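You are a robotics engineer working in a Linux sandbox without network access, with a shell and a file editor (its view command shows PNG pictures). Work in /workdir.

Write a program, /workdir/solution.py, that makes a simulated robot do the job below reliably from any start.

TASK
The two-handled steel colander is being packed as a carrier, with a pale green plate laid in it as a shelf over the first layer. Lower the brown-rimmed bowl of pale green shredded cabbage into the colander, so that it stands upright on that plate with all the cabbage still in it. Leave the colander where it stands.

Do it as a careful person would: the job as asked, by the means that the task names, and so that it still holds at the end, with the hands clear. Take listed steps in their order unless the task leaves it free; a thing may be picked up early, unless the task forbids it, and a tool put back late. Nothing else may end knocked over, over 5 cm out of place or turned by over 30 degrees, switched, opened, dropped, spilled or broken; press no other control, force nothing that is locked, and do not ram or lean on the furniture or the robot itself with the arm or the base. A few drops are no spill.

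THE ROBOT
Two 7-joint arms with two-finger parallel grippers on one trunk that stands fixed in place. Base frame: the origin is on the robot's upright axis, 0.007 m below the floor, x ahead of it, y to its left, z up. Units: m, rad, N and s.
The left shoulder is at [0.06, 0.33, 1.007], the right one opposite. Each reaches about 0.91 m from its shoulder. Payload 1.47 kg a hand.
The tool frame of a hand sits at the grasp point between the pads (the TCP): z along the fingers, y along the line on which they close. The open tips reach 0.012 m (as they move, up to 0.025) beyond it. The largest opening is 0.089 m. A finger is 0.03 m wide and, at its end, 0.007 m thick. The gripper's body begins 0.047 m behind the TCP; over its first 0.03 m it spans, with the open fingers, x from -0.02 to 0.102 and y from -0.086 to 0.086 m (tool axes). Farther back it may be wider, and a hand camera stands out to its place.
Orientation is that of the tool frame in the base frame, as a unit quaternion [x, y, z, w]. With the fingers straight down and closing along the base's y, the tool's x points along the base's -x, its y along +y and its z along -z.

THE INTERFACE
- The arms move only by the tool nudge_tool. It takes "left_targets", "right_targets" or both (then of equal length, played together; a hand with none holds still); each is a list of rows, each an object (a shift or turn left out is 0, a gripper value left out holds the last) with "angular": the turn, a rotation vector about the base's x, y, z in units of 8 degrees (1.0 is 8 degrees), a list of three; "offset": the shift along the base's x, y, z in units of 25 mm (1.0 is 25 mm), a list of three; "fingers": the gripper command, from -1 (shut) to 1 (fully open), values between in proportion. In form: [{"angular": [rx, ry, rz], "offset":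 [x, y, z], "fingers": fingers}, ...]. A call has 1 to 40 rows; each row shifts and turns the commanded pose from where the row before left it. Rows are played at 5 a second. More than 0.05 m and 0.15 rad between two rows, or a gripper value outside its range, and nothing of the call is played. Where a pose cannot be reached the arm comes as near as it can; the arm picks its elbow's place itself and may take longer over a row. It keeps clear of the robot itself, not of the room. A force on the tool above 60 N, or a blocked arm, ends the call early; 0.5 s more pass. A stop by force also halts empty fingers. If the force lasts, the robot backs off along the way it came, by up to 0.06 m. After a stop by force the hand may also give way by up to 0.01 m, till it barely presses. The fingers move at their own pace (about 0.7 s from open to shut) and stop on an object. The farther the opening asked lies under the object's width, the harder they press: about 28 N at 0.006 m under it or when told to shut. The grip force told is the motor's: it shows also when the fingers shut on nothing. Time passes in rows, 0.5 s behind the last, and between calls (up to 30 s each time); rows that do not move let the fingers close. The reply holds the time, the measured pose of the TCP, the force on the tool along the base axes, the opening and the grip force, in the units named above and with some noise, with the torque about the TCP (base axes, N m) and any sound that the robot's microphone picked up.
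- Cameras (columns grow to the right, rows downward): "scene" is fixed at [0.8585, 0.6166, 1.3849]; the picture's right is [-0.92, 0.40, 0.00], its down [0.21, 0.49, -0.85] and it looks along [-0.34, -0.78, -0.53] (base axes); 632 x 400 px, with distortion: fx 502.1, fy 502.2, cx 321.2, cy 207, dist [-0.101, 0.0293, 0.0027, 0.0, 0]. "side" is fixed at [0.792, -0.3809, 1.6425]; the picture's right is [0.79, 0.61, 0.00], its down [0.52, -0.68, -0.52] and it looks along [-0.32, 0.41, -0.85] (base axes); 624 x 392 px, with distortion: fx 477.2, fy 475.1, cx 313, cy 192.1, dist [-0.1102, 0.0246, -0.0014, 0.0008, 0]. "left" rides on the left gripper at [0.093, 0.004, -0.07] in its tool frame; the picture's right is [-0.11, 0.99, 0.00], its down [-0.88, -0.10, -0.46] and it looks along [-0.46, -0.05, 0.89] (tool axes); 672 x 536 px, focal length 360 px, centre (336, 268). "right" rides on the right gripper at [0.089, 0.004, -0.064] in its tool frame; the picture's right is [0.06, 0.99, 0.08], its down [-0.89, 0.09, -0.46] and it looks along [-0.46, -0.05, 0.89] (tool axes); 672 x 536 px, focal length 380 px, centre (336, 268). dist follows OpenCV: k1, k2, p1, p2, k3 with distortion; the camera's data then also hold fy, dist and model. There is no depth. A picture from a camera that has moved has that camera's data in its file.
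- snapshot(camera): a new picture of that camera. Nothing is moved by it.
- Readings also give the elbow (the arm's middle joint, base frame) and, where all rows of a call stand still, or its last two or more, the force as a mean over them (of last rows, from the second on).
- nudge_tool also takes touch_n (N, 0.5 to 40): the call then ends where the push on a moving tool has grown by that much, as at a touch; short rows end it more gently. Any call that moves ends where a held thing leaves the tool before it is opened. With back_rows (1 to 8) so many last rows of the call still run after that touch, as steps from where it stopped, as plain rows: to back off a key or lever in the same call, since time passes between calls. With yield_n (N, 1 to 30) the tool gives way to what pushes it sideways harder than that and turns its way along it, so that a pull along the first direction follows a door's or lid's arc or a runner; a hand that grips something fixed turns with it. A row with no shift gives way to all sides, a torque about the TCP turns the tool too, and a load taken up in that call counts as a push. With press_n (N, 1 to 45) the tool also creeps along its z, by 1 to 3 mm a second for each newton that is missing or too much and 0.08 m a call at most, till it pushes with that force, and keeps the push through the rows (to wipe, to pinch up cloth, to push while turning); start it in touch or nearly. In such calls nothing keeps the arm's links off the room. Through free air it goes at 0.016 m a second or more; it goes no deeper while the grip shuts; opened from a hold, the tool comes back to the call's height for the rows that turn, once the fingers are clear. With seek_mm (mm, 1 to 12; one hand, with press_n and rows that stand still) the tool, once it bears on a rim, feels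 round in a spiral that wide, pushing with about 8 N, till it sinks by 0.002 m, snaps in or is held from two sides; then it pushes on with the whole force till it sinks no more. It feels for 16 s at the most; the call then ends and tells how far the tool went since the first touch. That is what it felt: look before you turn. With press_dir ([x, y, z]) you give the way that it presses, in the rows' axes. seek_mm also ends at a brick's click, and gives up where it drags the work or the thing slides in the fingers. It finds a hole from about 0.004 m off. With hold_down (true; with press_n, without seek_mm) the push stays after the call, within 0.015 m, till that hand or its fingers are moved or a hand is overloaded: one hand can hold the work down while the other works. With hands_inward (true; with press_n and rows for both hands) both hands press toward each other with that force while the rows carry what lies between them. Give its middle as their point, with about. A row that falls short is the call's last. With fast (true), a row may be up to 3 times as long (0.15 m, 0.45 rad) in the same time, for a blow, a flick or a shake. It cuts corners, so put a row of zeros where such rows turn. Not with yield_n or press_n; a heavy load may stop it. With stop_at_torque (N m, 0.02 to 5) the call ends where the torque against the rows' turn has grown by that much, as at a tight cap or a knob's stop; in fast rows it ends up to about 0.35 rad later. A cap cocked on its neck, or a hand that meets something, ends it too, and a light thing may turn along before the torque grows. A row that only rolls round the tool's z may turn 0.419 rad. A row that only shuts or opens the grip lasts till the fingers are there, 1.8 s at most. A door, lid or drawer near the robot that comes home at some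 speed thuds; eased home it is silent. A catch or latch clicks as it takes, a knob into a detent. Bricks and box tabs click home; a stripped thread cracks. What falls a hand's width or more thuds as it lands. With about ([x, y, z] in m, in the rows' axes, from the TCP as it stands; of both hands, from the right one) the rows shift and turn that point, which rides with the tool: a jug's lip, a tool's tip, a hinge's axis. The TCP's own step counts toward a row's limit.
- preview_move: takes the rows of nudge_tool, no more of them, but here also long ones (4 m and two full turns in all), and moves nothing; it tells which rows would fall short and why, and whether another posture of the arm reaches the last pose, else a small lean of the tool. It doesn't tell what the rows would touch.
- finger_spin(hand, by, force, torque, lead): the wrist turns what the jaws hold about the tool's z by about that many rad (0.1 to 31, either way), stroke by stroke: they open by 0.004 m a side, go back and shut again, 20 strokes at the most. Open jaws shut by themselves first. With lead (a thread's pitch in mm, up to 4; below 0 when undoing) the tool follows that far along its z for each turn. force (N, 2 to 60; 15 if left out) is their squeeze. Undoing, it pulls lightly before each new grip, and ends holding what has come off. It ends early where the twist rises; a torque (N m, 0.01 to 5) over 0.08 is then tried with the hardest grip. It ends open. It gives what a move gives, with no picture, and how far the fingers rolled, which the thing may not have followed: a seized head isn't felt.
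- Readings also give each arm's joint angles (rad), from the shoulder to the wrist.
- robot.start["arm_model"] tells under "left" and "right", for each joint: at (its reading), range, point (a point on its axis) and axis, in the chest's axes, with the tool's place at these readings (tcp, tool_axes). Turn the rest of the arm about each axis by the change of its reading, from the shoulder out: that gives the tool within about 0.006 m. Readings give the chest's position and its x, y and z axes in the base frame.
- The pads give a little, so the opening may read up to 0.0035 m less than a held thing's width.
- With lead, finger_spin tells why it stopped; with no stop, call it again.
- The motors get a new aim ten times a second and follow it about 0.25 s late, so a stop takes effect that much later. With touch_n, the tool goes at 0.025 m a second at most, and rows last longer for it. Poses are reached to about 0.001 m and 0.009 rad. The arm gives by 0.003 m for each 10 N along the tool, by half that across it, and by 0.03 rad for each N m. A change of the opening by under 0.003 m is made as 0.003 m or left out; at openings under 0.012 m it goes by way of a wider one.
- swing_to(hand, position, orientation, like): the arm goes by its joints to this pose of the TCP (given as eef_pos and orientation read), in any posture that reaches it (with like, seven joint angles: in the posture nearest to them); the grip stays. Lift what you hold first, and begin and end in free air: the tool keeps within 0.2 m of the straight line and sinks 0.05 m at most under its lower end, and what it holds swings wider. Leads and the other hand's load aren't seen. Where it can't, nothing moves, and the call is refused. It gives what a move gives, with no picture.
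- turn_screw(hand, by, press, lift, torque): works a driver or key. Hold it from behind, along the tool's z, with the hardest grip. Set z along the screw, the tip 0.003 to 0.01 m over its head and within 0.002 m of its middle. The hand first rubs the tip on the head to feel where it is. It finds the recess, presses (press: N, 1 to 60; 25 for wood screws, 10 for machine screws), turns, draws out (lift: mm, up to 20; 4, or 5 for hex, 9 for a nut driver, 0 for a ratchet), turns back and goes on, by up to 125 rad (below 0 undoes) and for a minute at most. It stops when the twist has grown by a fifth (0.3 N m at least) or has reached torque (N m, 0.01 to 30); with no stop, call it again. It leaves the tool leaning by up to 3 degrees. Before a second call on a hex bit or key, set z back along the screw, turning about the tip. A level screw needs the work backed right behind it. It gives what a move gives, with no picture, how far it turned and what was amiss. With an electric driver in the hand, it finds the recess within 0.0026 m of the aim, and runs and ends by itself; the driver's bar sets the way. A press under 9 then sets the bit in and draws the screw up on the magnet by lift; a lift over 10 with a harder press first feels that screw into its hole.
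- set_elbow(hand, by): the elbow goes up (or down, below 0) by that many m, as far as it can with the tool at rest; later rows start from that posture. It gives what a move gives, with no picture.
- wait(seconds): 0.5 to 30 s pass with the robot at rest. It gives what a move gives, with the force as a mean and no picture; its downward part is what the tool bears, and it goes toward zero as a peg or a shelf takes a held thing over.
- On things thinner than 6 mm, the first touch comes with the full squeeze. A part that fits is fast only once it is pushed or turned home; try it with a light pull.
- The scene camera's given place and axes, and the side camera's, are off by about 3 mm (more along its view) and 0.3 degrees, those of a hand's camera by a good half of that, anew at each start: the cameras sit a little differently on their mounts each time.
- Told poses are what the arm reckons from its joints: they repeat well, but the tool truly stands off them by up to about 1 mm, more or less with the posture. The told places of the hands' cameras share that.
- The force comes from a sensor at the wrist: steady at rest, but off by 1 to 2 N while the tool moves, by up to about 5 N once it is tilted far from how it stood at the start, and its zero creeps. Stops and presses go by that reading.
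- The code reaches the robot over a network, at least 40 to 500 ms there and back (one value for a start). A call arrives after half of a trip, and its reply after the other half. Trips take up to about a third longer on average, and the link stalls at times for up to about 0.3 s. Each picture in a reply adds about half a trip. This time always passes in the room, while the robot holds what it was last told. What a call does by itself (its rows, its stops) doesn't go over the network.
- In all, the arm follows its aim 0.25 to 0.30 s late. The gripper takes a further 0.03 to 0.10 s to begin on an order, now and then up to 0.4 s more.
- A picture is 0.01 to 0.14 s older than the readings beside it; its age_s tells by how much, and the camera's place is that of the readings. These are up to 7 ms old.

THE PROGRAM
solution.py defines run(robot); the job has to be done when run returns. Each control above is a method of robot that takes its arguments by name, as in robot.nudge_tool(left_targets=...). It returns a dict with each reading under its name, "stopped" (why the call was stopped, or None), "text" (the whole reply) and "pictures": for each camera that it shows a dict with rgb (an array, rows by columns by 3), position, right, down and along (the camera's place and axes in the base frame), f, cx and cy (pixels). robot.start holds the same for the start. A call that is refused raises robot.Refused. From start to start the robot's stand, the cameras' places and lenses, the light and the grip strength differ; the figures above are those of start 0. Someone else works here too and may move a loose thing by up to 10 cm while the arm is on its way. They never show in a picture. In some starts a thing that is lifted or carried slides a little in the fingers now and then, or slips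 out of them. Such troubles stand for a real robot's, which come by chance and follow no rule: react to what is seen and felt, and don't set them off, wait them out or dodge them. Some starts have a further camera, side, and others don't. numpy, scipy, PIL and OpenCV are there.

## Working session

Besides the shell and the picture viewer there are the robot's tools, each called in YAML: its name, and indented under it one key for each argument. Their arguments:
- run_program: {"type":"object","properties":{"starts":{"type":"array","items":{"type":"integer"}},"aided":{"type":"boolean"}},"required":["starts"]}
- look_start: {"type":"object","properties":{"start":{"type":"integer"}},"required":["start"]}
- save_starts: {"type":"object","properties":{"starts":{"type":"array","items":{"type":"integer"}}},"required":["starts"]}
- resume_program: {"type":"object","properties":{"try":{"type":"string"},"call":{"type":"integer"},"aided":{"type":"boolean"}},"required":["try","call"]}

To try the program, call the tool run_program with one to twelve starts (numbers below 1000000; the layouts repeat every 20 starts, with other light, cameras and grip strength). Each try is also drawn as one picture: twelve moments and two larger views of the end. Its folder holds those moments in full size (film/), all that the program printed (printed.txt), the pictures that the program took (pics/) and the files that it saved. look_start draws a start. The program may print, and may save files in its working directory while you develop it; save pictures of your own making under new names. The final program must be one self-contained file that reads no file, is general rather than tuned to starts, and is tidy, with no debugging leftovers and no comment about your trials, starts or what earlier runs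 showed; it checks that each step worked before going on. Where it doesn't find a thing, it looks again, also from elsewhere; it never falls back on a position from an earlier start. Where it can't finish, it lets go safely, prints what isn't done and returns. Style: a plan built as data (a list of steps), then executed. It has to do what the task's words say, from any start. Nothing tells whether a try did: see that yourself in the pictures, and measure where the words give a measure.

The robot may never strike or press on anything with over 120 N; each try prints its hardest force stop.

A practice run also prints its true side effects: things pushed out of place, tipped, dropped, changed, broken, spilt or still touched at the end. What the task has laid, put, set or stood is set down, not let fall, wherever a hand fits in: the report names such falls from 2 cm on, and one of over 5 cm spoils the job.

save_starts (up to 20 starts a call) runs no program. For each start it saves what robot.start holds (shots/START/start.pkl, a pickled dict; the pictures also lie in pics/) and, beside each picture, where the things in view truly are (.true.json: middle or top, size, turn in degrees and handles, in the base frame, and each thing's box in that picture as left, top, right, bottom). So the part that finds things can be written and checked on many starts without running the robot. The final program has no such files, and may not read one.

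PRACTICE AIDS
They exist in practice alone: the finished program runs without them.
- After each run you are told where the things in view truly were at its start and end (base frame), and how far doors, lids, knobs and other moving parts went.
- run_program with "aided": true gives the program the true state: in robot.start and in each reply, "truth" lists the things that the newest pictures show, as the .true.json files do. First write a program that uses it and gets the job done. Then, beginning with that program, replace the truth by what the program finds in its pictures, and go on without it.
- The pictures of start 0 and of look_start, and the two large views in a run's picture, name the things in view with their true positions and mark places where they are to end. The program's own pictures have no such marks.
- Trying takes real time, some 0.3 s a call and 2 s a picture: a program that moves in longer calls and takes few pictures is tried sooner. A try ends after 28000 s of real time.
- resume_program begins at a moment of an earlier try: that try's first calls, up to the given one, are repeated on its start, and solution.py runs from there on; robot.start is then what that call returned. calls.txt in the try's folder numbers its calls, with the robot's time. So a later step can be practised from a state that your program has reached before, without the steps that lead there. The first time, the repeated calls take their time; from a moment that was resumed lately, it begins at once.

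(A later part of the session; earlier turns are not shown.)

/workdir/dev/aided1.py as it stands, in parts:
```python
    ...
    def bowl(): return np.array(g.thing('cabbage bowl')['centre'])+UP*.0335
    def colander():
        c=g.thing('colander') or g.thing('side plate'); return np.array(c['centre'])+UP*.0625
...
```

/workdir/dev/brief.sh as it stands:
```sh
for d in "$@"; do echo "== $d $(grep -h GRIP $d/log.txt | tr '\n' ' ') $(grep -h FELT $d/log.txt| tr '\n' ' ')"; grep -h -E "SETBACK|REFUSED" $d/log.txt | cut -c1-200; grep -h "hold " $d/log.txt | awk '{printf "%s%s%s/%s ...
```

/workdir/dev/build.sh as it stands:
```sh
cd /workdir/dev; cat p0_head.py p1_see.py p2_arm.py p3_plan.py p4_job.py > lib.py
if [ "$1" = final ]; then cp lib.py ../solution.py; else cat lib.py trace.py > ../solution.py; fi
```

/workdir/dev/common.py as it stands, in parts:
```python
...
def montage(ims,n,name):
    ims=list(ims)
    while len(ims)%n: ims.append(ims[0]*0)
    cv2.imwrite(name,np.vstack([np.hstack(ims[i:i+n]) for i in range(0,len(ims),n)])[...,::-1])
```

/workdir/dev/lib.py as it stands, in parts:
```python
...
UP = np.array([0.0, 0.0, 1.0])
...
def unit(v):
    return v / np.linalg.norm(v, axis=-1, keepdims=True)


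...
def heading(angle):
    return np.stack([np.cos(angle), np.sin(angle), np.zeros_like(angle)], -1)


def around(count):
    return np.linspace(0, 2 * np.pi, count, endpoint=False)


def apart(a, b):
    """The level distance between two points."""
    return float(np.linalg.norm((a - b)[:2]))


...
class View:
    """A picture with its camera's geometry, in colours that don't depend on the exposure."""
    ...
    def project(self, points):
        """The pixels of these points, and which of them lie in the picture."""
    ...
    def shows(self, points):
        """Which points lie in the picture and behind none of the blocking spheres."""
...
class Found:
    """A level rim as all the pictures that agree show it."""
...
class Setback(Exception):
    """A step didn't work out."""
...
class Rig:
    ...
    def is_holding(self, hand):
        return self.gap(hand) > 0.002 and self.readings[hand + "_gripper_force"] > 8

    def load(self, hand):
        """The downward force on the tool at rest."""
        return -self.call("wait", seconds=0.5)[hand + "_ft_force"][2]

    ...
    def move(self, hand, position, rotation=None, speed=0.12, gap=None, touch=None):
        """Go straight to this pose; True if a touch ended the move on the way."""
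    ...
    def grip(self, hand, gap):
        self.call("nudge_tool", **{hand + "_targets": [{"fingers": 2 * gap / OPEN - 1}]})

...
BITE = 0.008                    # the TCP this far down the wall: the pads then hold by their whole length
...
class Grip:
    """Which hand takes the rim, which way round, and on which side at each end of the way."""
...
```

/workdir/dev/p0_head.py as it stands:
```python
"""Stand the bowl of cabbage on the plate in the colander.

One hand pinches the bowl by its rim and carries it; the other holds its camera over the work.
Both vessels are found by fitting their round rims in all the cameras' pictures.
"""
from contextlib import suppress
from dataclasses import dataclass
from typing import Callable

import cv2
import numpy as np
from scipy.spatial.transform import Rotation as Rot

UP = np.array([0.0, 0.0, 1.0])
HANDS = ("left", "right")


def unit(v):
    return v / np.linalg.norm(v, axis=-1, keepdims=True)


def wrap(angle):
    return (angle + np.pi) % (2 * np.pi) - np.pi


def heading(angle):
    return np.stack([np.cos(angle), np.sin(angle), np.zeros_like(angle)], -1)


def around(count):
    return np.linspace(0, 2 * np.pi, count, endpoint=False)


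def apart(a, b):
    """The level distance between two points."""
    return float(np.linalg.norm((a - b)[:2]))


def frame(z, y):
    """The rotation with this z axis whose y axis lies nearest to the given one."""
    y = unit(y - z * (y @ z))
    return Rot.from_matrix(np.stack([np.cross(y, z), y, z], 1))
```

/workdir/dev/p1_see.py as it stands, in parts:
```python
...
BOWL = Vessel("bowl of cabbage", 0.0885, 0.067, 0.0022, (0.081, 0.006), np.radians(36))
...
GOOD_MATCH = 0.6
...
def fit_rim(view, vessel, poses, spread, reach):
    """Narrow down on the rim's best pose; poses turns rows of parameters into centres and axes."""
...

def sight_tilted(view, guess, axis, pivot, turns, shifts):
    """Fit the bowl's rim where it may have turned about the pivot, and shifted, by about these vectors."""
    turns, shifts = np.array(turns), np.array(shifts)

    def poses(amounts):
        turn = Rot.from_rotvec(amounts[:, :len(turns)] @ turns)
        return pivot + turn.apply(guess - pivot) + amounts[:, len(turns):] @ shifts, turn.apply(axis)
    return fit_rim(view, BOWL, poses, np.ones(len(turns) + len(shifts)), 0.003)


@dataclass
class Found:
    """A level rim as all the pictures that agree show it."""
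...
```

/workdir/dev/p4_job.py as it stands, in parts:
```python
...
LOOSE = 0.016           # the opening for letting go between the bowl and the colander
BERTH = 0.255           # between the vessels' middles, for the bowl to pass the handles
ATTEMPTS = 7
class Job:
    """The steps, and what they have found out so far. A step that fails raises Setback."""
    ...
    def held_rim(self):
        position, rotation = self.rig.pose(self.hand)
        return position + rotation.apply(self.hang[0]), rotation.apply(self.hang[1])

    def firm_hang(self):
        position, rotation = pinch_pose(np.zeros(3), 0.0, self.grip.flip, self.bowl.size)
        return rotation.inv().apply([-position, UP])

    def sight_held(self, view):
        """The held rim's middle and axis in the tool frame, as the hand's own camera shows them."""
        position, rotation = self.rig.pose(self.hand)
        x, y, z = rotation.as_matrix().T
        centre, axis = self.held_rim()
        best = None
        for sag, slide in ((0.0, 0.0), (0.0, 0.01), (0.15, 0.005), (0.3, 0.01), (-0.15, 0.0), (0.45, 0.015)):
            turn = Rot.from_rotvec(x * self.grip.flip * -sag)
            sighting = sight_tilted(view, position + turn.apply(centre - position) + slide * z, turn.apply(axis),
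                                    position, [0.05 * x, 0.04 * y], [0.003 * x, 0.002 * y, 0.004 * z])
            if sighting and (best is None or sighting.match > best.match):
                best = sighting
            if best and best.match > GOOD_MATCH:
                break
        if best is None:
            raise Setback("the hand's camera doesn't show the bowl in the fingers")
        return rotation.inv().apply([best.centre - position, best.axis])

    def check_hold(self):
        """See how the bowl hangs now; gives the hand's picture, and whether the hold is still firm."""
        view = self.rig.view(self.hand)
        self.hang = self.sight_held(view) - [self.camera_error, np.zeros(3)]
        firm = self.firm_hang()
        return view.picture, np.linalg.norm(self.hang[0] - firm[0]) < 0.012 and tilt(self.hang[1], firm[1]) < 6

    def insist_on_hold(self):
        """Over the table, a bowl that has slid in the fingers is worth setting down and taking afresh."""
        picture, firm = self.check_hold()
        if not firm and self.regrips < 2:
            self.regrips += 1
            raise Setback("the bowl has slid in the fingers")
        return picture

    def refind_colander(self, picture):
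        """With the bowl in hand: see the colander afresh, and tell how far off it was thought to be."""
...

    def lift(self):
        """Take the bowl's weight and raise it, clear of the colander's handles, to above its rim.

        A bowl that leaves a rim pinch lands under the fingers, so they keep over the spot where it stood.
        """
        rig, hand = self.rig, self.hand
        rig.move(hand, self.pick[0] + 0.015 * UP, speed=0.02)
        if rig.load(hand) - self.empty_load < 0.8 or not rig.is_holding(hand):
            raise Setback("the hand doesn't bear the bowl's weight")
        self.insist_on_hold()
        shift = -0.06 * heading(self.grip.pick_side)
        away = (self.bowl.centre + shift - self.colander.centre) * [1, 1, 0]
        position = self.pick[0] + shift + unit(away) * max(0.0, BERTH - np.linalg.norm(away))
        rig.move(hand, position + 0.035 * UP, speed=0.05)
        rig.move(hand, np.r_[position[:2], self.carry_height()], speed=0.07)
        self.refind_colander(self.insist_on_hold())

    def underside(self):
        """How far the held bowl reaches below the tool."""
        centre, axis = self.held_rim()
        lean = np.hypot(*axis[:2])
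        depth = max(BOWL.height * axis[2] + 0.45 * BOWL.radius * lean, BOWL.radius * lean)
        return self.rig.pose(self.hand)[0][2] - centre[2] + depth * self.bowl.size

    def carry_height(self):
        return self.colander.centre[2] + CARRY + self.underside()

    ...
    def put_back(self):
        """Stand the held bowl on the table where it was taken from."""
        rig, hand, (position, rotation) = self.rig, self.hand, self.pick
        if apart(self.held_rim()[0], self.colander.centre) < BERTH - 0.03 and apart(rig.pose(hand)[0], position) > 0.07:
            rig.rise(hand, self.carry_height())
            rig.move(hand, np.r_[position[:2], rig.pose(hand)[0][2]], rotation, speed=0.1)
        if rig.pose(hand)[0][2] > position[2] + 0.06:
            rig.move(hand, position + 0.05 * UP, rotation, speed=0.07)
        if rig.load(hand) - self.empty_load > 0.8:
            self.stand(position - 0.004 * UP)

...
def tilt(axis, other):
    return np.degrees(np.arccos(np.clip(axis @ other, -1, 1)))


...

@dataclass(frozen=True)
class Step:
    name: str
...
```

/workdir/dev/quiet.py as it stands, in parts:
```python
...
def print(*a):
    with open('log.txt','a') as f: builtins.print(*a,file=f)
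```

run_program:
  starts: [31,47,25,16,37,20,21,22]
  aided: true

```text
start 31: the program ran to its end; ended at 64 s after 52 calls; force stops 0; side effects: none; picture: runs/011_start31/film.png
truly, at the start (base frame, m): cabbage bowl middle [0.643, 0.148, 0.798], turned -3.0 degrees; side plate middle [0.804, -0.132, 0.826], turned -84.0 degrees; shredded cabbage middle [0.604, 0.176, 0.797], turned -3.0 degrees; shredded cabbage middle [0.601, 0.124, 0.797], turned -3.0 degrees; shredded cabbage middle [0.633, 0.192, 0.797], turned -3.0 degrees; shredded cabbage middle [0.628, 0.106, 0.797], turned -3.0 degrees; shredded cabbage middle [0.643, 0.148, 0.797], turned -3.0 degrees
truly, at the end (base frame, m): cabbage bowl middle [0.808, -0.136, 0.856], turned -21.0 degrees; side plate middle [0.804, -0.132, 0.826], turned -84.0 degrees; shredded cabbage middle [0.782, -0.098, 0.854], turned -22.0 degrees; shredded cabbage middle [0.763, -0.147, 0.854], turned -20.0 degrees; shredded cabbage middle [0.814, -0.092, 0.855], turned -23.0 degrees; shredded cabbage middle [0.809, -0.138, 0.855], turned -21.0 degrees; shredded cabbage middle [0.782, -0.173, 0.855], turned -19.0 degrees; shredded cabbage middle [0.852, -0.114, 0.855], turned -22.0 degrees; shredded cabbage middle [0.825, -0.182, 0.855], turned -20.0 degrees; shredded cabbage middle [0.848, -0.152, 0.855], turned -21.0 degrees; colander middle [0.804, -0.132, 0.827], turned 23.0 degrees; serving spoon middle [0.826, 0.085, 0.783], turned -24.0 degrees; steel plate middle [0.866, 0.112, 0.78], turned 19.0 degrees; steel plate middle [0.866, 0.112, 0.776], turned 19.0 degrees; serving spoon middle [0.847, 0.134, 0.782], turned -23.0 degrees
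The bowl of cabbage stands on the plate in the colander.

start 47: the program ran to its end; ended at 67 s after 51 calls; force stops 0; side effects: none; picture: runs/011_start47/film.png
truly, at the start (base frame, m): cabbage bowl middle [0.694, 0.173, 0.797], turned -6.0 degrees; side plate middle [0.781, -0.144, 0.825], turned 50.0 degrees; shredded cabbage middle [0.65, 0.152, 0.797], turned -6.0 degrees; shredded cabbage middle [0.656, 0.204, 0.797], turned -6.0 degrees; shredded cabbage middle [0.676, 0.132, 0.797], turned -6.0 degrees; shredded cabbage middle [0.686, 0.217, 0.797], turned -6.0 degrees; shredded cabbage middle [0.694, 0.173, 0.796], turned -6.0 degrees; shredded cabbage middle [0.722, 0.132, 0.797], turned -6.0 degrees; shredded cabbage middle [0.731, 0.207, 0.797], turned -7.0 degrees; shredded cabbage middle [0.737, 0.169, 0.797], turned -6.0 degrees; colander middle [0.778, -0.147, 0.826], turned -1.0 degrees
truly, at the end (base frame, m): cabbage bowl middle [0.78, -0.139, 0.855], turned 9.0 degrees; side plate middle [0.78, -0.141, 0.825], turned 51.0 degrees; shredded cabbage middle [0.764, -0.101, 0.853], turned 8.0 degrees; shredded cabbage middle [0.737, -0.123, 0.853], turned 10.0 degrees; shredded cabbage middle [0.809, -0.099, 0.855], turned 7.0 degrees; shredded cabbage middle [0.745, -0.173, 0.855], turned 10.0 degrees; shredded cabbage middle [0.781, -0.142, 0.854], turned 8.0 degrees; shredded cabbage middle [0.823, -0.134, 0.854], turned 7.0 degrees; shredded cabbage middle [0.775, -0.184, 0.855], turned 9.0 degrees; shredded cabbage middle [0.817, -0.172, 0.855], turned 8.0 degrees; colander middle [0.777, -0.145, 0.826], turned 0.0 degrees; serving spoon middle [0.846, 0.105, 0.781], turned -76.0 degrees; steel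 plate middle [0.89, 0.09, 0.779], turned -33.0 degrees; steel plate middle [0.89, 0.09, 0.775], turned -33.0 degrees; serving spoon middle [0.896, 0.118, 0.781], turned -75.0 degrees
The bowl of cabbage stands on the plate in the colander.

start 25: the program ran to its end; ended at 141 s after 94 calls; force stops 0; side effects: none; picture: runs/011_start25/film.png
truly, at the start (base frame, m): cabbage bowl middle [0.306, -0.052, 0.785], turned 74.0 degrees; side plate middle [0.63, 0.059, 0.813], turned 136.0 degrees; shredded cabbage middle [0.343, -0.077, 0.784], turned 74.0 degrees; shredded cabbage middle [0.319, -0.099, 0.784], turned 74.0 degrees; shredded cabbage middle [0.351, -0.032, 0.784], turned 74.0 degrees; shredded cabbage middle [0.306, -0.053, 0.783], turned 74.0 degrees; shredded cabbage middle [0.27, -0.085, 0.784], turned 74.0 degrees; serving spoon middle [0.418, 0.131, 0.769], turned 74.0 degrees; serving spoon middle [0.369, 0.144, 0.768], turned 75.0 degrees; steel plate middle [0.387, 0.165, 0.767], turned 117.0 degrees; shredded cabbage middle [0.318, -0.01, 0.784], turned 74.0 degrees; steel plate middle [0.387, 0.165, 0.762], turned 117.0 degrees; shredded cabbage middle [0.261, -0.053, 0.784], turned 74.0 degrees; shredded cabbage middle [0.279, -0.011, 0.784], turned 74.0 degrees; colander middle [0.63, 0.055, 0.813], turned 80.0 degrees; rice paper bowl middle [0.555, 0.426, 0.783], turned 86.0 degrees
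truly, at the end (base frame, m): cabbage bowl middle [0.63, 0.059, 0.843], turned 90.0 degrees; side plate middle [0.63, 0.059, 0.812], turned 136.0 degrees; shredded cabbage middle [0.594, 0.089, 0.839], turned 90.0 degrees; shredded cabbage middle [0.591, 0.043, 0.841], turned 92.0 degrees; shredded cabbage middle [0.632, 0.101, 0.841], turned 88.0 degrees; shredded cabbage middle [0.632, 0.056, 0.841], turned 90.0 degrees; shredded cabbage middle [0.607, 0.016, 0.842], turned 92.0 degrees; shredded cabbage middle [0.669, 0.09, 0.842], turned 89.0 degrees; shredded cabbage middle [0.658, 0.019, 0.842], turned 91.0 degrees; shredded cabbage middle [0.672, 0.046, 0.842], turned 90.0 degrees; colander middle [0.63, 0.055, 0.813], turned 80.0 degrees; serving spoon middle [0.418, 0.131, 0.769], turned 74.0 degrees; steel plate middle [0.387, 0.165, 0.767], turned 117.0 degrees; serving spoon middle [0.369, 0.144, 0.768], turned 75.0 degrees; steel plate middle [0.387, 0.165, 0.762], turned 117.0 degrees; rice paper bowl middle [0.555, 0.426, 0.783], turned 86.0 degrees
Couldn't lift the bowl: the bowl has slid in the fingers.
The bowl of cabbage stands on the plate in the colander.

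start 16: the program ran to its end; ended at 64 s after 51 calls; force stops 0; side effects: none; picture: runs/011_start16/film.png
truly, at the start (base frame, m): cabbage bowl middle [0.326, -0.118, 0.795], turned 103.0 degrees; side plate middle [0.639, 0.004, 0.823], turned 4.0 degrees; serving spoon middle [0.376, 0.088, 0.78], turned 67.0 degrees; steel plate middle [0.398, 0.107, 0.778], turned 109.0 degrees; serving spoon middle [0.425, 0.067, 0.78], turned 66.0 degrees; shredded cabbage middle [0.36, -0.153, 0.795], turned 103.0 degrees; steel plate middle [0.398, 0.107, 0.773], turned 109.0 degrees; shredded cabbage middle [0.31, -0.164, 0.795], turned 103.0 degrees; shredded cabbage middle [0.371, -0.122, 0.795], turned 103.0 degrees; shredded cabbage middle [0.317, -0.076, 0.795], turned 103.0 degrees; shredded cabbage middle [0.356, -0.079, 0.795], turned 103.0 degrees; shredded cabbage middle [0.326, -0.119, 0.794], turned 103.0 degrees; shredded cabbage middle [0.287, -0.14, 0.795], turned 103.0 degrees; shredded cabbage middle [0.283, -0.095, 0.795], turned 102.0 degrees; colander middle [0.639, 0.004, 0.824], turned 100.0 degrees
truly, at the end (base frame, m): cabbage bowl middle [0.652, -0.006, 0.853], turned 118.0 degrees; side plate middle [0.64, 0.004, 0.823], turned 4.0 degrees; shredded cabbage middle [0.606, 0.004, 0.851], turned 118.0 degrees; shredded cabbage middle [0.634, 0.032, 0.852], turned 116.0 degrees; shredded cabbage middle [0.623, -0.038, 0.852], turned 119.0 degrees; shredded cabbage middle [0.672, 0.038, 0.852], turned 116.0 degrees; shredded cabbage middle [0.654, -0.007, 0.852], turned 119.0 degrees; shredded cabbage middle [0.65, -0.055, 0.853], turned 119.0 degrees; shredded cabbage middle [0.696, 0.001, 0.853], turned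 116.0 degrees; shredded cabbage middle [0.693, -0.03, 0.852], turned 118.0 degrees; colander middle [0.639, 0.004, 0.824], turned 100.0 degrees; serving spoon middle [0.425, 0.067, 0.78], turned 66.0 degrees; steel plate middle [0.398, 0.107, 0.778], turned 109.0 degrees; serving spoon middle [0.376, 0.088, 0.78], turned 67.0 degrees; steel plate middle [0.398, 0.107, 0.773], turned 109.0 degrees; rice paper bowl middle [0.553, 0.371, 0.793], turned 89.0 degrees
The bowl of cabbage stands on the plate in the colander.

start 37: the program ran to its end; ended at 63 s after 50 calls; force stops 0; side effects: none; picture: runs/011_start37/film.png
truly, at the start (base frame, m): cabbage bowl middle [0.435, -0.084, 0.802], turned 98.0 degrees; side plate middle [0.72, 0.08, 0.83], turned 18.0 degrees; shredded cabbage middle [0.394, -0.102, 0.802], turned 98.0 degrees; shredded cabbage middle [0.415, -0.128, 0.802], turned 98.0 degrees; shredded cabbage middle [0.393, -0.056, 0.801], turned 98.0 degrees; shredded cabbage middle [0.435, -0.084, 0.801], turned 98.0 degrees; shredded cabbage middle [0.466, -0.121, 0.801], turned 98.0 degrees; shredded cabbage middle [0.429, -0.04, 0.802], turned 98.0 degrees; shredded cabbage middle [0.479, -0.091, 0.802], turned 98.0 degrees; shredded cabbage middle [0.467, -0.047, 0.801], turned 98.0 degrees; serving spoon middle [0.458, 0.153, 0.785], turned 20.0 degrees; steel plate middle [0.484, 0.151, 0.783], turned 63.0 degrees; serving spoon middle [0.474, 0.109, 0.785], turned 19.0 degrees; steel plate middle [0.484, 0.151, 0.779], turned 63.0 degrees
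truly, at the end (base frame, m): cabbage bowl middle [0.729, 0.074, 0.86], turned 97.0 degrees; side plate middle [0.72, 0.08, 0.83], turned 18.0 degrees; shredded cabbage middle [0.691, 0.057, 0.858], turned 97.0 degrees; shredded cabbage middle [0.689, 0.103, 0.859], turned 96.0 degrees; shredded cabbage middle [0.713, 0.031, 0.858], turned 101.0 degrees; shredded cabbage middle [0.732, 0.075, 0.859], turned 96.0 degrees; shredded cabbage middle [0.724, 0.117, 0.859], turned 97.0 degrees; shredded cabbage middle [0.763, 0.039, 0.859], turned 100.0 degrees; shredded cabbage middle [0.762, 0.111, 0.859], turned 97.0 degrees; shredded cabbage middle [0.774, 0.068, 0.859], turned 99.0 degrees; colander middle [0.723, 0.075, 0.831], turned 108.0 degrees; serving spoon middle [0.474, 0.109, 0.785], turned 19.0 degrees; steel plate middle [0.484, 0.151, 0.783], turned 63.0 degrees; serving spoon middle [0.458, 0.153, 0.785], turned 20.0 degrees; steel plate middle [0.484, 0.151, 0.779], turned 63.0 degrees
The bowl of cabbage stands on the plate in the colander.

start 20: the program ran to its end; ended at 65 s after 50 calls; force stops 0; side effects: none; picture: runs/011_start20/film.png
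truly, at the start (base frame, m): cabbage bowl middle [0.407, -0.07, 0.801], turned 106.0 degrees; side plate middle [0.719, 0.051, 0.829], turned -46.0 degrees; shredded cabbage middle [0.393, -0.117, 0.8], turned 106.0 degrees; shredded cabbage middle [0.443, -0.103, 0.8], turned 107.0 degrees; shredded cabbage middle [0.369, -0.095, 0.8], turned 106.0 degrees; shredded cabbage middle [0.451, -0.071, 0.8], turned 107.0 degrees; shredded cabbage middle [0.407, -0.071, 0.799], turned 106.0 degrees; shredded cabbage middle [0.361, -0.05, 0.8], turned 106.0 degrees; shredded cabbage middle [0.434, -0.029, 0.8], turned 106.0 degrees; shredded cabbage middle [0.394, -0.029, 0.8], turned 106.0 degrees; serving spoon middle [0.454, 0.14, 0.784], turned 19.0 degrees; serving spoon middle [0.47, 0.093, 0.784], turned 18.0 degrees; steel plate middle [0.481, 0.137, 0.782], turned 62.0 degrees; steel plate middle [0.481, 0.137, 0.778], turned 61.0 degrees; colander middle [0.719, 0.051, 0.829], turned 79.0 degrees
truly, at the end (base frame, m): cabbage bowl middle [0.723, 0.051, 0.859], turned 109.0 degrees; side plate middle [0.719, 0.051, 0.828], turned -46.0 degrees; shredded cabbage middle [0.689, 0.026, 0.857], turned 108.0 degrees; shredded cabbage middle [0.68, 0.071, 0.857], turned 107.0 degrees; shredded cabbage middle [0.714, 0.004, 0.858], turned 111.0 degrees; shredded cabbage middle [0.725, 0.052, 0.857], turned 106.0 degrees; shredded cabbage middle [0.711, 0.093, 0.858], turned 107.0 degrees; shredded cabbage middle [0.761, 0.022, 0.858], turned 110.0 degrees; shredded cabbage middle [0.749, 0.093, 0.858], turned 107.0 degrees; shredded cabbage middle [0.767, 0.052, 0.858], turned 109.0 degrees; colander middle [0.719, 0.051, 0.829], turned 79.0 degrees; serving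 spoon middle [0.47, 0.093, 0.784], turned 18.0 degrees; steel plate middle [0.481, 0.137, 0.782], turned 62.0 degrees; serving spoon middle [0.454, 0.14, 0.784], turned 19.0 degrees; steel plate middle [0.481, 0.137, 0.778], turned 61.0 degrees
The bowl of cabbage stands on the plate in the colander.

start 21: the program ran to its end; ended at 60 s after 50 calls; force stops 0; side effects: none; picture: runs/011_start21/film.png
truly, at the start (base frame, m): cabbage bowl middle [0.409, -0.074, 0.784], turned 96.0 degrees; side plate middle [0.718, 0.06, 0.812], turned 49.0 degrees; serving spoon middle [0.453, 0.156, 0.768], turned -5.0 degrees; steel plate middle [0.478, 0.142, 0.766], turned 38.0 degrees; serving spoon middle [0.449, 0.105, 0.768], turned -6.0 degrees; steel plate middle [0.478, 0.142, 0.762], turned 38.0 degrees; shredded cabbage middle [0.388, -0.117, 0.784], turned 96.0 degrees; shredded cabbage middle [0.368, -0.091, 0.784], turned 96.0 degrees; shredded cabbage middle [0.439, -0.112, 0.783], turned 96.0 degrees; shredded cabbage middle [0.409, -0.074, 0.783], turned 96.0 degrees; shredded cabbage middle [0.368, -0.045, 0.783], turned 96.0 degrees; shredded cabbage middle [0.405, -0.03, 0.784], turned 96.0 degrees; shredded cabbage middle [0.453, -0.082, 0.784], turned 96.0 degrees; shredded cabbage middle [0.443, -0.038, 0.784], turned 96.0 degrees; colander middle [0.715, 0.065, 0.813], turned 99.0 degrees; rice paper bowl middle [0.607, 0.426, 0.783], turned 93.0 degrees
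truly, at the end (base frame, m): cabbage bowl middle [0.725, 0.068, 0.842], turned 96.0 degrees; side plate middle [0.718, 0.06, 0.812], turned 49.0 degrees; shredded cabbage middle [0.686, 0.051, 0.84], turned 97.0 degrees; shredded cabbage middle [0.685, 0.097, 0.841], turned 95.0 degrees; shredded cabbage middle [0.706, 0.024, 0.841], turned 98.0 degrees; shredded cabbage middle [0.726, 0.068, 0.841], turned 95.0 degrees; shredded cabbage middle [0.721, 0.11, 0.841], turned 95.0 degrees; shredded cabbage middle [0.756, 0.031, 0.841], turned 97.0 degrees; shredded cabbage middle [0.758, 0.103, 0.841], turned 96.0 degrees; shredded cabbage middle [0.768, 0.06, 0.841], turned 97.0 degrees; colander middle [0.715, 0.065, 0.813], turned 99.0 degrees; serving spoon middle [0.449, 0.105, 0.768], turned -6.0 degrees; steel plate middle [0.478, 0.142, 0.766], turned 38.0 degrees; serving spoon middle [0.453, 0.156, 0.768], turned -5.0 degrees; steel plate middle [0.478, 0.142, 0.762], turned 38.0 degrees; rice paper bowl middle [0.607, 0.426, 0.783], turned 93.0 degrees
The bowl of cabbage stands on the plate in the colander.

start 22: the program ran to its end; ended at 74 s after 50 calls; force stops 0; side effects: none; picture: runs/011_start22/film.png
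truly, at the start (base frame, m): cabbage bowl middle [0.433, -0.056, 0.8], turned 76.0 degrees; side plate middle [0.723, 0.069, 0.828], turned 137.0 degrees; serving spoon middle [0.47, 0.136, 0.783], turned 89.0 degrees; steel plate middle [0.482, 0.16, 0.781], turned 131.0 degrees; shredded cabbage middle [0.398, -0.09, 0.799], turned 76.0 degrees; steel plate middle [0.482, 0.16, 0.777], turned 131.0 degrees; serving spoon middle [0.519, 0.134, 0.783], turned 88.0 degrees; shredded cabbage middle [0.448, -0.102, 0.799], turned 76.0 degrees; shredded cabbage middle [0.388, -0.059, 0.799], turned 76.0 degrees; shredded cabbage middle [0.433, -0.057, 0.799], turned 76.0 degrees; shredded cabbage middle [0.471, -0.079, 0.799], turned 76.0 degrees; shredded cabbage middle [0.404, -0.015, 0.799], turned 76.0 degrees; shredded cabbage middle [0.477, -0.034, 0.799], turned 76.0 degrees; shredded cabbage middle [0.444, -0.014, 0.799], turned 76.0 degrees; rice paper bowl middle [0.607, 0.438, 0.799], turned 94.0 degrees; torn rice paper middle [0.607, 0.438, 0.786], its own corners [[0.668, 0.4, 0.804], [0.585, 0.506, 0.804], [0.547, 0.476, 0.804], [0.63, 0.37, 0.804]], 97% lying open
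truly, at the end (base frame, m): cabbage bowl middle [0.733, 0.072, 0.858], turned 78.0 degrees; side plate middle [0.723, 0.069, 0.828], turned 137.0 degrees; shredded cabbage middle [0.691, 0.07, 0.856], turned 77.0 degrees; shredded cabbage middle [0.701, 0.037, 0.856], turned 80.0 degrees; shredded cabbage middle [0.706, 0.113, 0.857], turned 75.0 degrees; shredded cabbage middle [0.736, 0.072, 0.857], turned 74.0 degrees; shredded cabbage middle [0.751, 0.027, 0.857], turned 80.0 degrees; shredded cabbage middle [0.744, 0.113, 0.857], turned 76.0 degrees; shredded cabbage middle [0.772, 0.05, 0.857], turned 79.0 degrees; shredded cabbage middle [0.777, 0.095, 0.857], turned 76.0 degrees; colander middle [0.727, 0.072, 0.829], turned 98.0 degrees; serving spoon middle [0.519, 0.134, 0.783], turned 88.0 degrees; steel plate middle [0.482, 0.16, 0.781], turned 131.0 degrees; serving spoon middle [0.47, 0.136, 0.783], turned 89.0 degrees; steel plate middle [0.482, 0.16, 0.777], turned 131.0 degrees
The bowl of cabbage stands on the plate in the colander.
```

```bash
cd /workdir && sed -n '/STEP lift/,/STEP lower/p' runs/011_start31/log.txt | grep -v -E "tilted|see |HELD" | cut -c1-200; sh dev/brief.sh runs/011_start*
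```

```text
STEP lift the bowl
  nudge r 33.3 [0.5638, 0.1687, 0.8361] F [-1.2, -0.3, -4.9] M0.25 0.0056 27.9 [0.642, 0.148, 0.811] 1
  wait r 34.4 [0.564, 0.1687, 0.8361] F [-1.2, -0.1, -4.6] M0.25 0.0056 27.7 [0.642, 0.148, 0.811] 1
    hold [0.5, 0.0, -0.4] 0.8 True camerr [-1.2, -1.9, -4.2]
  nudge r 36.7 [0.6216, 0.1536, 0.8583] F [-0.8, -0.2, -4.8] M0.27 0.0056 27.6 [0.7, 0.133, 0.834] 1
  nudge r 39.3 [0.6211, 0.1538, 0.9932] F [-1.1, -0.4, -5.0] M0.24 0.0056 27.3 [0.699, 0.134, 0.969] 1
    hold [0.3, 0.6, 1.4] 0.9 True camerr [-1.2, -1.9, -4.2]
STEP carry the bowl over the colander
  nudge r 43.8 [0.7374, -0.0962, 0.9939] F [-0.6, 0.0, -5.0] M0.28 0.0052 26.5 [0.809, -0.137, 0.954] 5
    hold [0.0, -0.6, 10.7] 0.1 True camerr [-1.2, -1.9, -4.2]
STEP lower the bowl onto the plate
== runs/011_start16 GRIP right -1 [135. 150.]  FELT 2.5 [0.5, -0.9, 1.2] 
[-0.1,-0.3,3.4]/1.0 [0.6,-0.9,5.9]/0.5 [0.8,-1.5,5.6]/0.4 [0.0,-7.6,-0.1]/0.9 [0.2,-7.4,-0.2]/1.0 [-0.1,-6.8,-1.2]/1.6 [-1.3, 7.2, 5.2]
[-1.4,5.9,7.8] [-1.7,5.9,7.3] [-0.9,4.4,6.4] [-1.2,4.4,6.4] [-1.0,-1.6,0.7] [-0.7,-1.2,1.4] [-1.2,-1.1,0.5] 
== runs/011_start20 GRIP left 1 [195. 195.]  FELT 0.4 [-0.7, 0.8, 1.4] 
[-0.4,0.1,-0.2]/1.2 [-0.2,0.4,0.6]/1.0 [0.2,0.4,2.4]/1.1 [0.2,-0.0,2.3]/1.2 [0.6,-3.0,11.8]/2.5 [0.6,-0.9,8.1]/1.8 [-2.0, -0.7, -3.4]
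[-3.0,-0.3,-0.3] [-2.6,-0.1,-0.3] [-2.6,0.2,-0.3] [-3.0,0.1,-1.2] [-2.6,-0.2,-0.9] [-3.0,-4.0,5.2] [-3.7,-1.9,1.5] 
== runs/011_start21 GRIP left 1 [195. 195.]  FELT -2.4 [-0.5, 1.2, 1.9] 
[0.1,0.7,-0.7]/0.7 [-0.9,0.3,0.6]/0.9 [0.4,1.3,-1.9]/0.2 [0.9,1.5,-2.6]/0.2 [0.8,1.1,-1.3]/0.3 [0.4,0.0,-0.2]/1.2 [-0.7, -0.3, 1.6]
[-0.7,-1.0,4.0] [-0.2,-0.2,3.5] [-1.7,0.3,4.2] [-0.7,0.9,2.0] [-0.4,1.1,1.6] [0.0,0.7,2.4] [-0.6,-0.2,3.3] 
== runs/011_start22 GRIP left 1 [195. 195.]  FELT -0.8 [-1.5, 2.0, 1.2] 
[0.3,-0.4,0.4]/0.6 [0.2,0.5,0.8]/0.2 [0.3,-0.9,1.2]/0.6 [-0.1,-0.5,2.0]/0.6 [-0.2,-1.7,3.6]/1.0 [-0.4,-2.3,2.8]/1.4 [-2.2, 1.0, -2.6]
[-1.9,1.2,-0.0] [-2.0,-0.0,0.8] [-1.2,0.8,0.7] [-2.0,-0.4,1.4] [-1.2,-0.4,1.8] [-2.1,-2.1,4.0] [-1.8,-1.3,3.4] 
== runs/011_start25 GRIP right -1 [120. 150.] GRIP right -1 [135. 150.]  FELT 2.2 [-0.8, -2.5, 1.7] FELT -1.1 [-1.3, -0.6, 1.2] 
SETBACK the bowl has slid in the fingers
[-0.0,0.3,-1.2]/1.6 [-5.9,-27.4,39.9]/21.4 [-2.7,2.7,7.5]/1.7 [-2.8,0.7,5.1]/1.4 [-0.8,2.5,4.2]/0.4 [-0.8,5.5,7.3]/0.7 [-1.6,5.9,9.0]/1.0 [-1.3,5.9,8.2]/1.1 [-1.7, -1.8, -2.6]
[-4.0,2.6,9.1] [-4.1,2.0,8.2] [-3.5,-3.8,2.3] [-2.4,-3.4,-0.5] [-5.7,0.6,7.1] [-5.7,-1.6,4.6] [-3.6,0.0,3.1] [-3.3,3.6,6.8] [-4.5,3.2,8.2] [-4.3,3.4,7.5] 
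== runs/011_start31 GRIP right -1 [165. 150.]  FELT 2.0 [-0.1, -2.0, 1.7] 
[0.5,0.0,-0.4]/0.8 [0.3,0.6,1.4]/0.9 [0.0,-0.6,10.7]/0.1 [0.1,0.1,11.0]/0.1 [0.1,-0.5,17.8]/0.1 [-0.1,0.3,21.5]/1.1 [-1.2, -1.9, -4.2]
[-1.5,-2.3,-1.7] [-1.4,-2.6,-1.9] [-2.2,-1.7,0.5] [-1.2,-1.6,-0.8] [-1.3,-1.6,0.1] [-1.1,-1.1,1.3] [-1.6,-1.5,-0.4] 
== runs/011_start37 GRIP left 1 [195. 195.]  FELT 1.2 [0.0, 1.2, 1.7] 
[-0.3,-0.0,1.7]/0.9 [-0.2,0.8,4.7]/1.0 [-0.2,0.1,5.5]/1.0 [-0.2,0.1,5.5]/0.9 [-0.4,-0.7,6.8]/1.3 [-0.2,-0.7,5.9]/1.8 [-3.9, -0.4, -1.5]
[-3.1,-0.1,2.0] [-3.4,-0.0,1.7] [-4.2,0.5,1.7] [-3.0,-0.3,2.8] [-3.9,-0.7,2.4] [-4.2,-1.4,3.8] [-4.1,-1.4,3.6] 
== runs/011_start47 GRIP left -1 [120. 135.]  FELT 1.1 [-1.8, 1.6, 1.4] 
[-0.8,0.4,1.4]/1.9 [-6.8,1.0,6.9]/3.0 [-7.0,2.8,8.9]/3.6 [-6.6,2.4,8.2]/3.6 [-6.8,4.0,11.5]/4.1 [-5.5,14.7,12.2]/0.9 [-2.0, 3.4, -1.2]
[-2.3,2.4,2.4] [-3.9,3.6,3.9] [-10.6,4.0,8.9] [-10.3,6.2,11.8] [-10.0,5.8,10.9] [-11.0,7.5,14.7] [-8.5,15.9,14.8] 
```

```bash
cd /workdir/dev && python3 - <<'E'
s=open('p4_job.py').read()
a=s.index('    def lift(self):'); b=s.index('    def underside(self):')
s=s[:a]+'''    def lift(self):
        """Take the bowl's weight, draw it out from under any handle, and raise it over the colander's rim."""
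        rig, hand = self.rig, self.hand
        position = self.pick[0] + 0.015 * UP
        rig.move(hand, position, speed=0.02)
        if rig.load(hand) - self.empty_load < 0.8 or not rig.is_holding(hand):
            raise Setback("the hand doesn't bear the bowl's weight")
        self.insist_on_hold()
        away = (self.bowl.centre - self.colander.centre) * [1, 1, 0]
        if np.linalg.norm(away) < BERTH:
            position = position + unit(away) * BERTH - away
            rig.move(hand, position, speed=0.04)
        rig.move(hand, np.r_[position[:2], self.carry_height()], speed=0.04)
        self.refind_colander(self.insist_on_hold())

'''+s[b:]
s=s.replace("BERTH = 0.255 ","BERTH = 0.25  ")
s=s.replace('''        if apart(self.held_rim()[0], self.colander.centre) < BERTH - 0.03 and apart(rig.pose(hand)[0], position) > 0.07:''','''        if apart(rig.pose(hand)[0], position) > 0.05:''')
open('p4_job.py','w').write(s)
E
sh build.sh
cat > t8.py <<'E'
from data import *
import sys
class FakeRig:
    def __init__(s,d): s.d=d
    def pose(s,h): return s.d['pose'][0],Rot.from_quat(s.d['pose'][1])
    def gap(s,h): return s.d['gap']
def case(f):
    d=pickle.load(open(f,'rb')); j=Job.__new__(Job); j.rig=FakeRig(d); j.grip=Grip(d['name'],d['flip'],0,0); j.hang=d['hang']; j.bowl=Found(None,d['size'],[])
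    j.camera_error=np.zeros(3)
    return d,j,View(d['name'],d['pic'],d['block'])
def ring(c,a,r):
    f=unit(np.cross([0,1.,0],a)); return c+r*heading(around(90))@np.array([f,np.cross(a,f),a])
def draw(f):
    d,j,v=case(f); h=j.sight_held(v); p,R=j.rig.pose(0); c=p+R.apply(h[0]); a=R.apply(h[1])
    im=np.ascontiguousarray(d['pic']['rgb']).copy()
    for cc,col in ((c,(255,0,0)),(np.array(d['truth']['centre'])+a*.0335,(0,0,255))):
        P=ring(cc,a,.0875)
        for u,s in zip(v.project(P)[0],v.shows(P)): cv2.circle(im,(int(u[0]),int(u[1])),2 if s else 1,col,-1)
    return cv2.resize(im,(600,480),interpolation=cv2.INTER_AREA)
if __name__=='__main__': montage([draw('/workdir/runs/'+f+'.pkl') for f in sys.argv[1:]],2,'z.png')
E
python3 t8.py 011_start47/held03 011_start47/held07 011_start16/held01 011_start25/held01
```

```text
(no output)
```

View /workdir/dev/z.png

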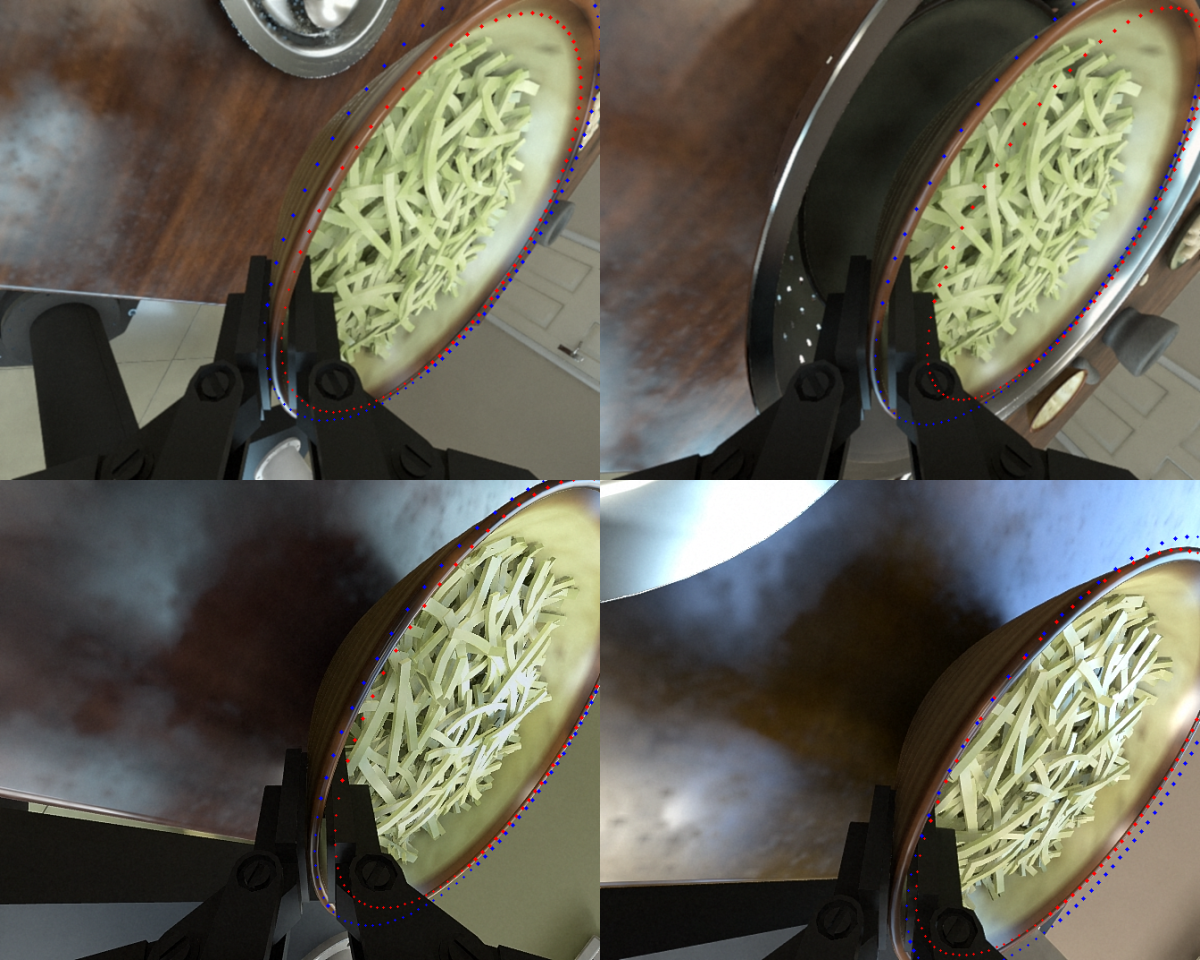

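```bash
cd /workdir/dev && python3 - <<'E'
s=open('p1_see.py').read()
a=s.index('def sight_tilted('); b=s.index('@dataclass\nclass Found')
s=s[:a]+'''def sight_tilted(view, guess, axis, pivot, turns, shifts):
    """Fit the bowl's rim where it may have turned about the pivot, and shifted, by up to these vectors."""
    turns, shifts = np.array(turns), np.array(shifts)

    def poses(parameters):
        amounts = np.sin(parameters)
        turn = Rot.from_rotvec(amounts[:, :len(turns)] @ turns)
        return pivot + turn.apply(guess - pivot) + amounts[:, len(turns):] @ shifts, turn.apply(axis)
    return fit_rim(view, BOWL, poses, np.full(len(turns) + len(shifts), 0.6), 0.003)


'''+s[b:]
open('p1_see.py','w').write(s)
s=open('p4_job.py').read()
a=s.index('    def sight_held('); b=s.index('    def check_hold(')
s=s[:a]+'''    def sight_held(self, view):
        """The held rim's middle and axis in the tool frame: it may slide and sag, but runs between the pads."""
        position, rotation = self.rig.pose(self.hand)
        x, y, z = rotation.as_matrix().T
        centre, axis = rotation.apply(self.firm_hang())
        best = None
        for sag, slide in ((0.0, 0.003), (0.0, 0.016), (0.15, 0.006), (0.15, 0.019), (0.3, 0.016), (0.45, 0.018)):
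            turn, lip = Rot.from_rotvec(x * self.grip.flip * -sag), position + (slide - BITE) * z
            sighting = sight_tilted(view, lip + turn.apply(centre + BITE * z), turn.apply(axis), lip,
                                    [0.1 * x, 0.12 * y], [0.005 * x, 0.003 * y, 0.009 * z])
            if sighting and (best is None or sighting.match > best.match):
                best = sighting
            if best and best.match > GOOD_MATCH:
                break
        if best is None:
            raise Setback("the hand's camera doesn't show the bowl in the fingers")
        return rotation.inv().apply([best.centre - position, best.axis])

'''+s[b:]
open('p4_job.py','w').write(s)
E
sh build.sh
cat > t9.py <<'E'
from t8 import *
from multiprocessing import Pool
import time
M=[]
_s=lib.sight_tilted
def st(*a):
    r=_s(*a); M.append(r.match if r else 0); return r
lib.sight_tilted=st
def one(f):
    d,j,v=case(f); p,R=j.rig.pose(0); M.clear(); t=time.process_time()
    try: h=j.sight_held(v)
    except Setback: return np.full(3,np.nan),0,0,0
    return (h[0]-h[1]*.0335-R.inv().apply(d['truth']['centre']-p))*1e3, tilt(R.apply(h[1]),UP)-d['truth']['tilt'],max(M),time.process_time()-t
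if __name__=='__main__':
    cv2.setNumThreads(1); E=[]
    with Pool(4) as P:
      for r in sorted(glob.glob('/workdir/runs/0*_start*')):
        fs=sorted(glob.glob(r+'/held*.pkl'))
        if not fs: continue
        res=P.map(one,fs); e=np.array([x[0] for x in res]); E+=list(e[1:]-e[0])
        if len(sys.argv)<2 or not np.abs(e-e[0]).max()<float(sys.argv[1]): print(r[14:],' '.join('%d,%d,%d/%d(%.2f)'%(*np.nan_to_num(x[0],nan=99).round(),round(x[1]),x[2]) for x in res),'%.2fs'%np.mean([x[3] for x in res]))
    print('rms',np.sqrt(np.nanmean(np.square(E),0)).round(2),'max',np.nanmax(np.abs(E),0).round(1))
E
nproc; python3 t9.py
```

```text
2
011_start16 -3,4,8/1(0.61) -3,3,5/0(0.61) -3,-1,3/0(0.56) -2,-1,2/0(0.59) -1,0,2/0(0.64) -1,-1,2/0(0.57) -2,0,3/0(0.59) 0.43s
011_start20 -3,0,0/0(0.61) -3,-3,5/1(0.60) -3,0,0/0(0.59) -3,0,-1/0(0.63) -3,0,-1/0(0.65) -3,-4,5/-1(0.64) -4,-2,1/0(0.66) 0.31s
011_start21 -1,-1,4/1(0.68) 0,0,4/0(0.67) -2,0,4/1(0.64) -1,1,2/0(0.69) 0,0,3/0(0.69) 0,1,3/0(0.69) -1,0,3/0(0.68) 0.17s
011_start22 -2,1,0/1(0.63) -2,-2,5/1(0.64) -1,1,1/0(0.61) -2,0,1/-1(0.66) -1,0,1/0(0.65) -2,-2,4/-1(0.70) -2,-1,4/-1(0.69) 0.17s
011_start25 -4,3,10/2(0.58) -3,-4,0/1(0.55) -3,-4,2/0(0.59) -5,2,9/1(0.55) -6,1,8/2(0.57) -7,0,8/2(0.56) -3,-2,1/1(0.52) -2,-2,0/0(0.53) -5,3,8/0(0.53) -3,-3,0/1(0.57) 0.55s
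011_start31 -1,-2,-2/0(0.67) -1,-3,-2/0(0.68) -2,-2,0/0(0.65) -1,-2,-1/-1(0.67) -1,-1,0/0(0.69) -1,-2,0/-1(0.72) -1,-4,-6/2(0.67) 0.18s
011_start37 -3,0,2/1(0.68) -3,0,2/1(0.71) -4,0,2/0(0.68) -3,0,3/0(0.68) -4,-1,2/-1(0.66) -4,-1,4/0(0.72) -4,-1,4/0(0.73) 0.18s
011_start47 -3,3,3/0(0.73) -4,4,4/1(0.71) -6,3,5/1(0.51) -4,3,5/-1(0.62) -2,2,2/0(0.63) -3,2,3/0(0.68) -3,3,4/-1(0.72) 0.24s
rms [1.05 2.66 3.89] max [ 3.5  7.1 10.3]
```

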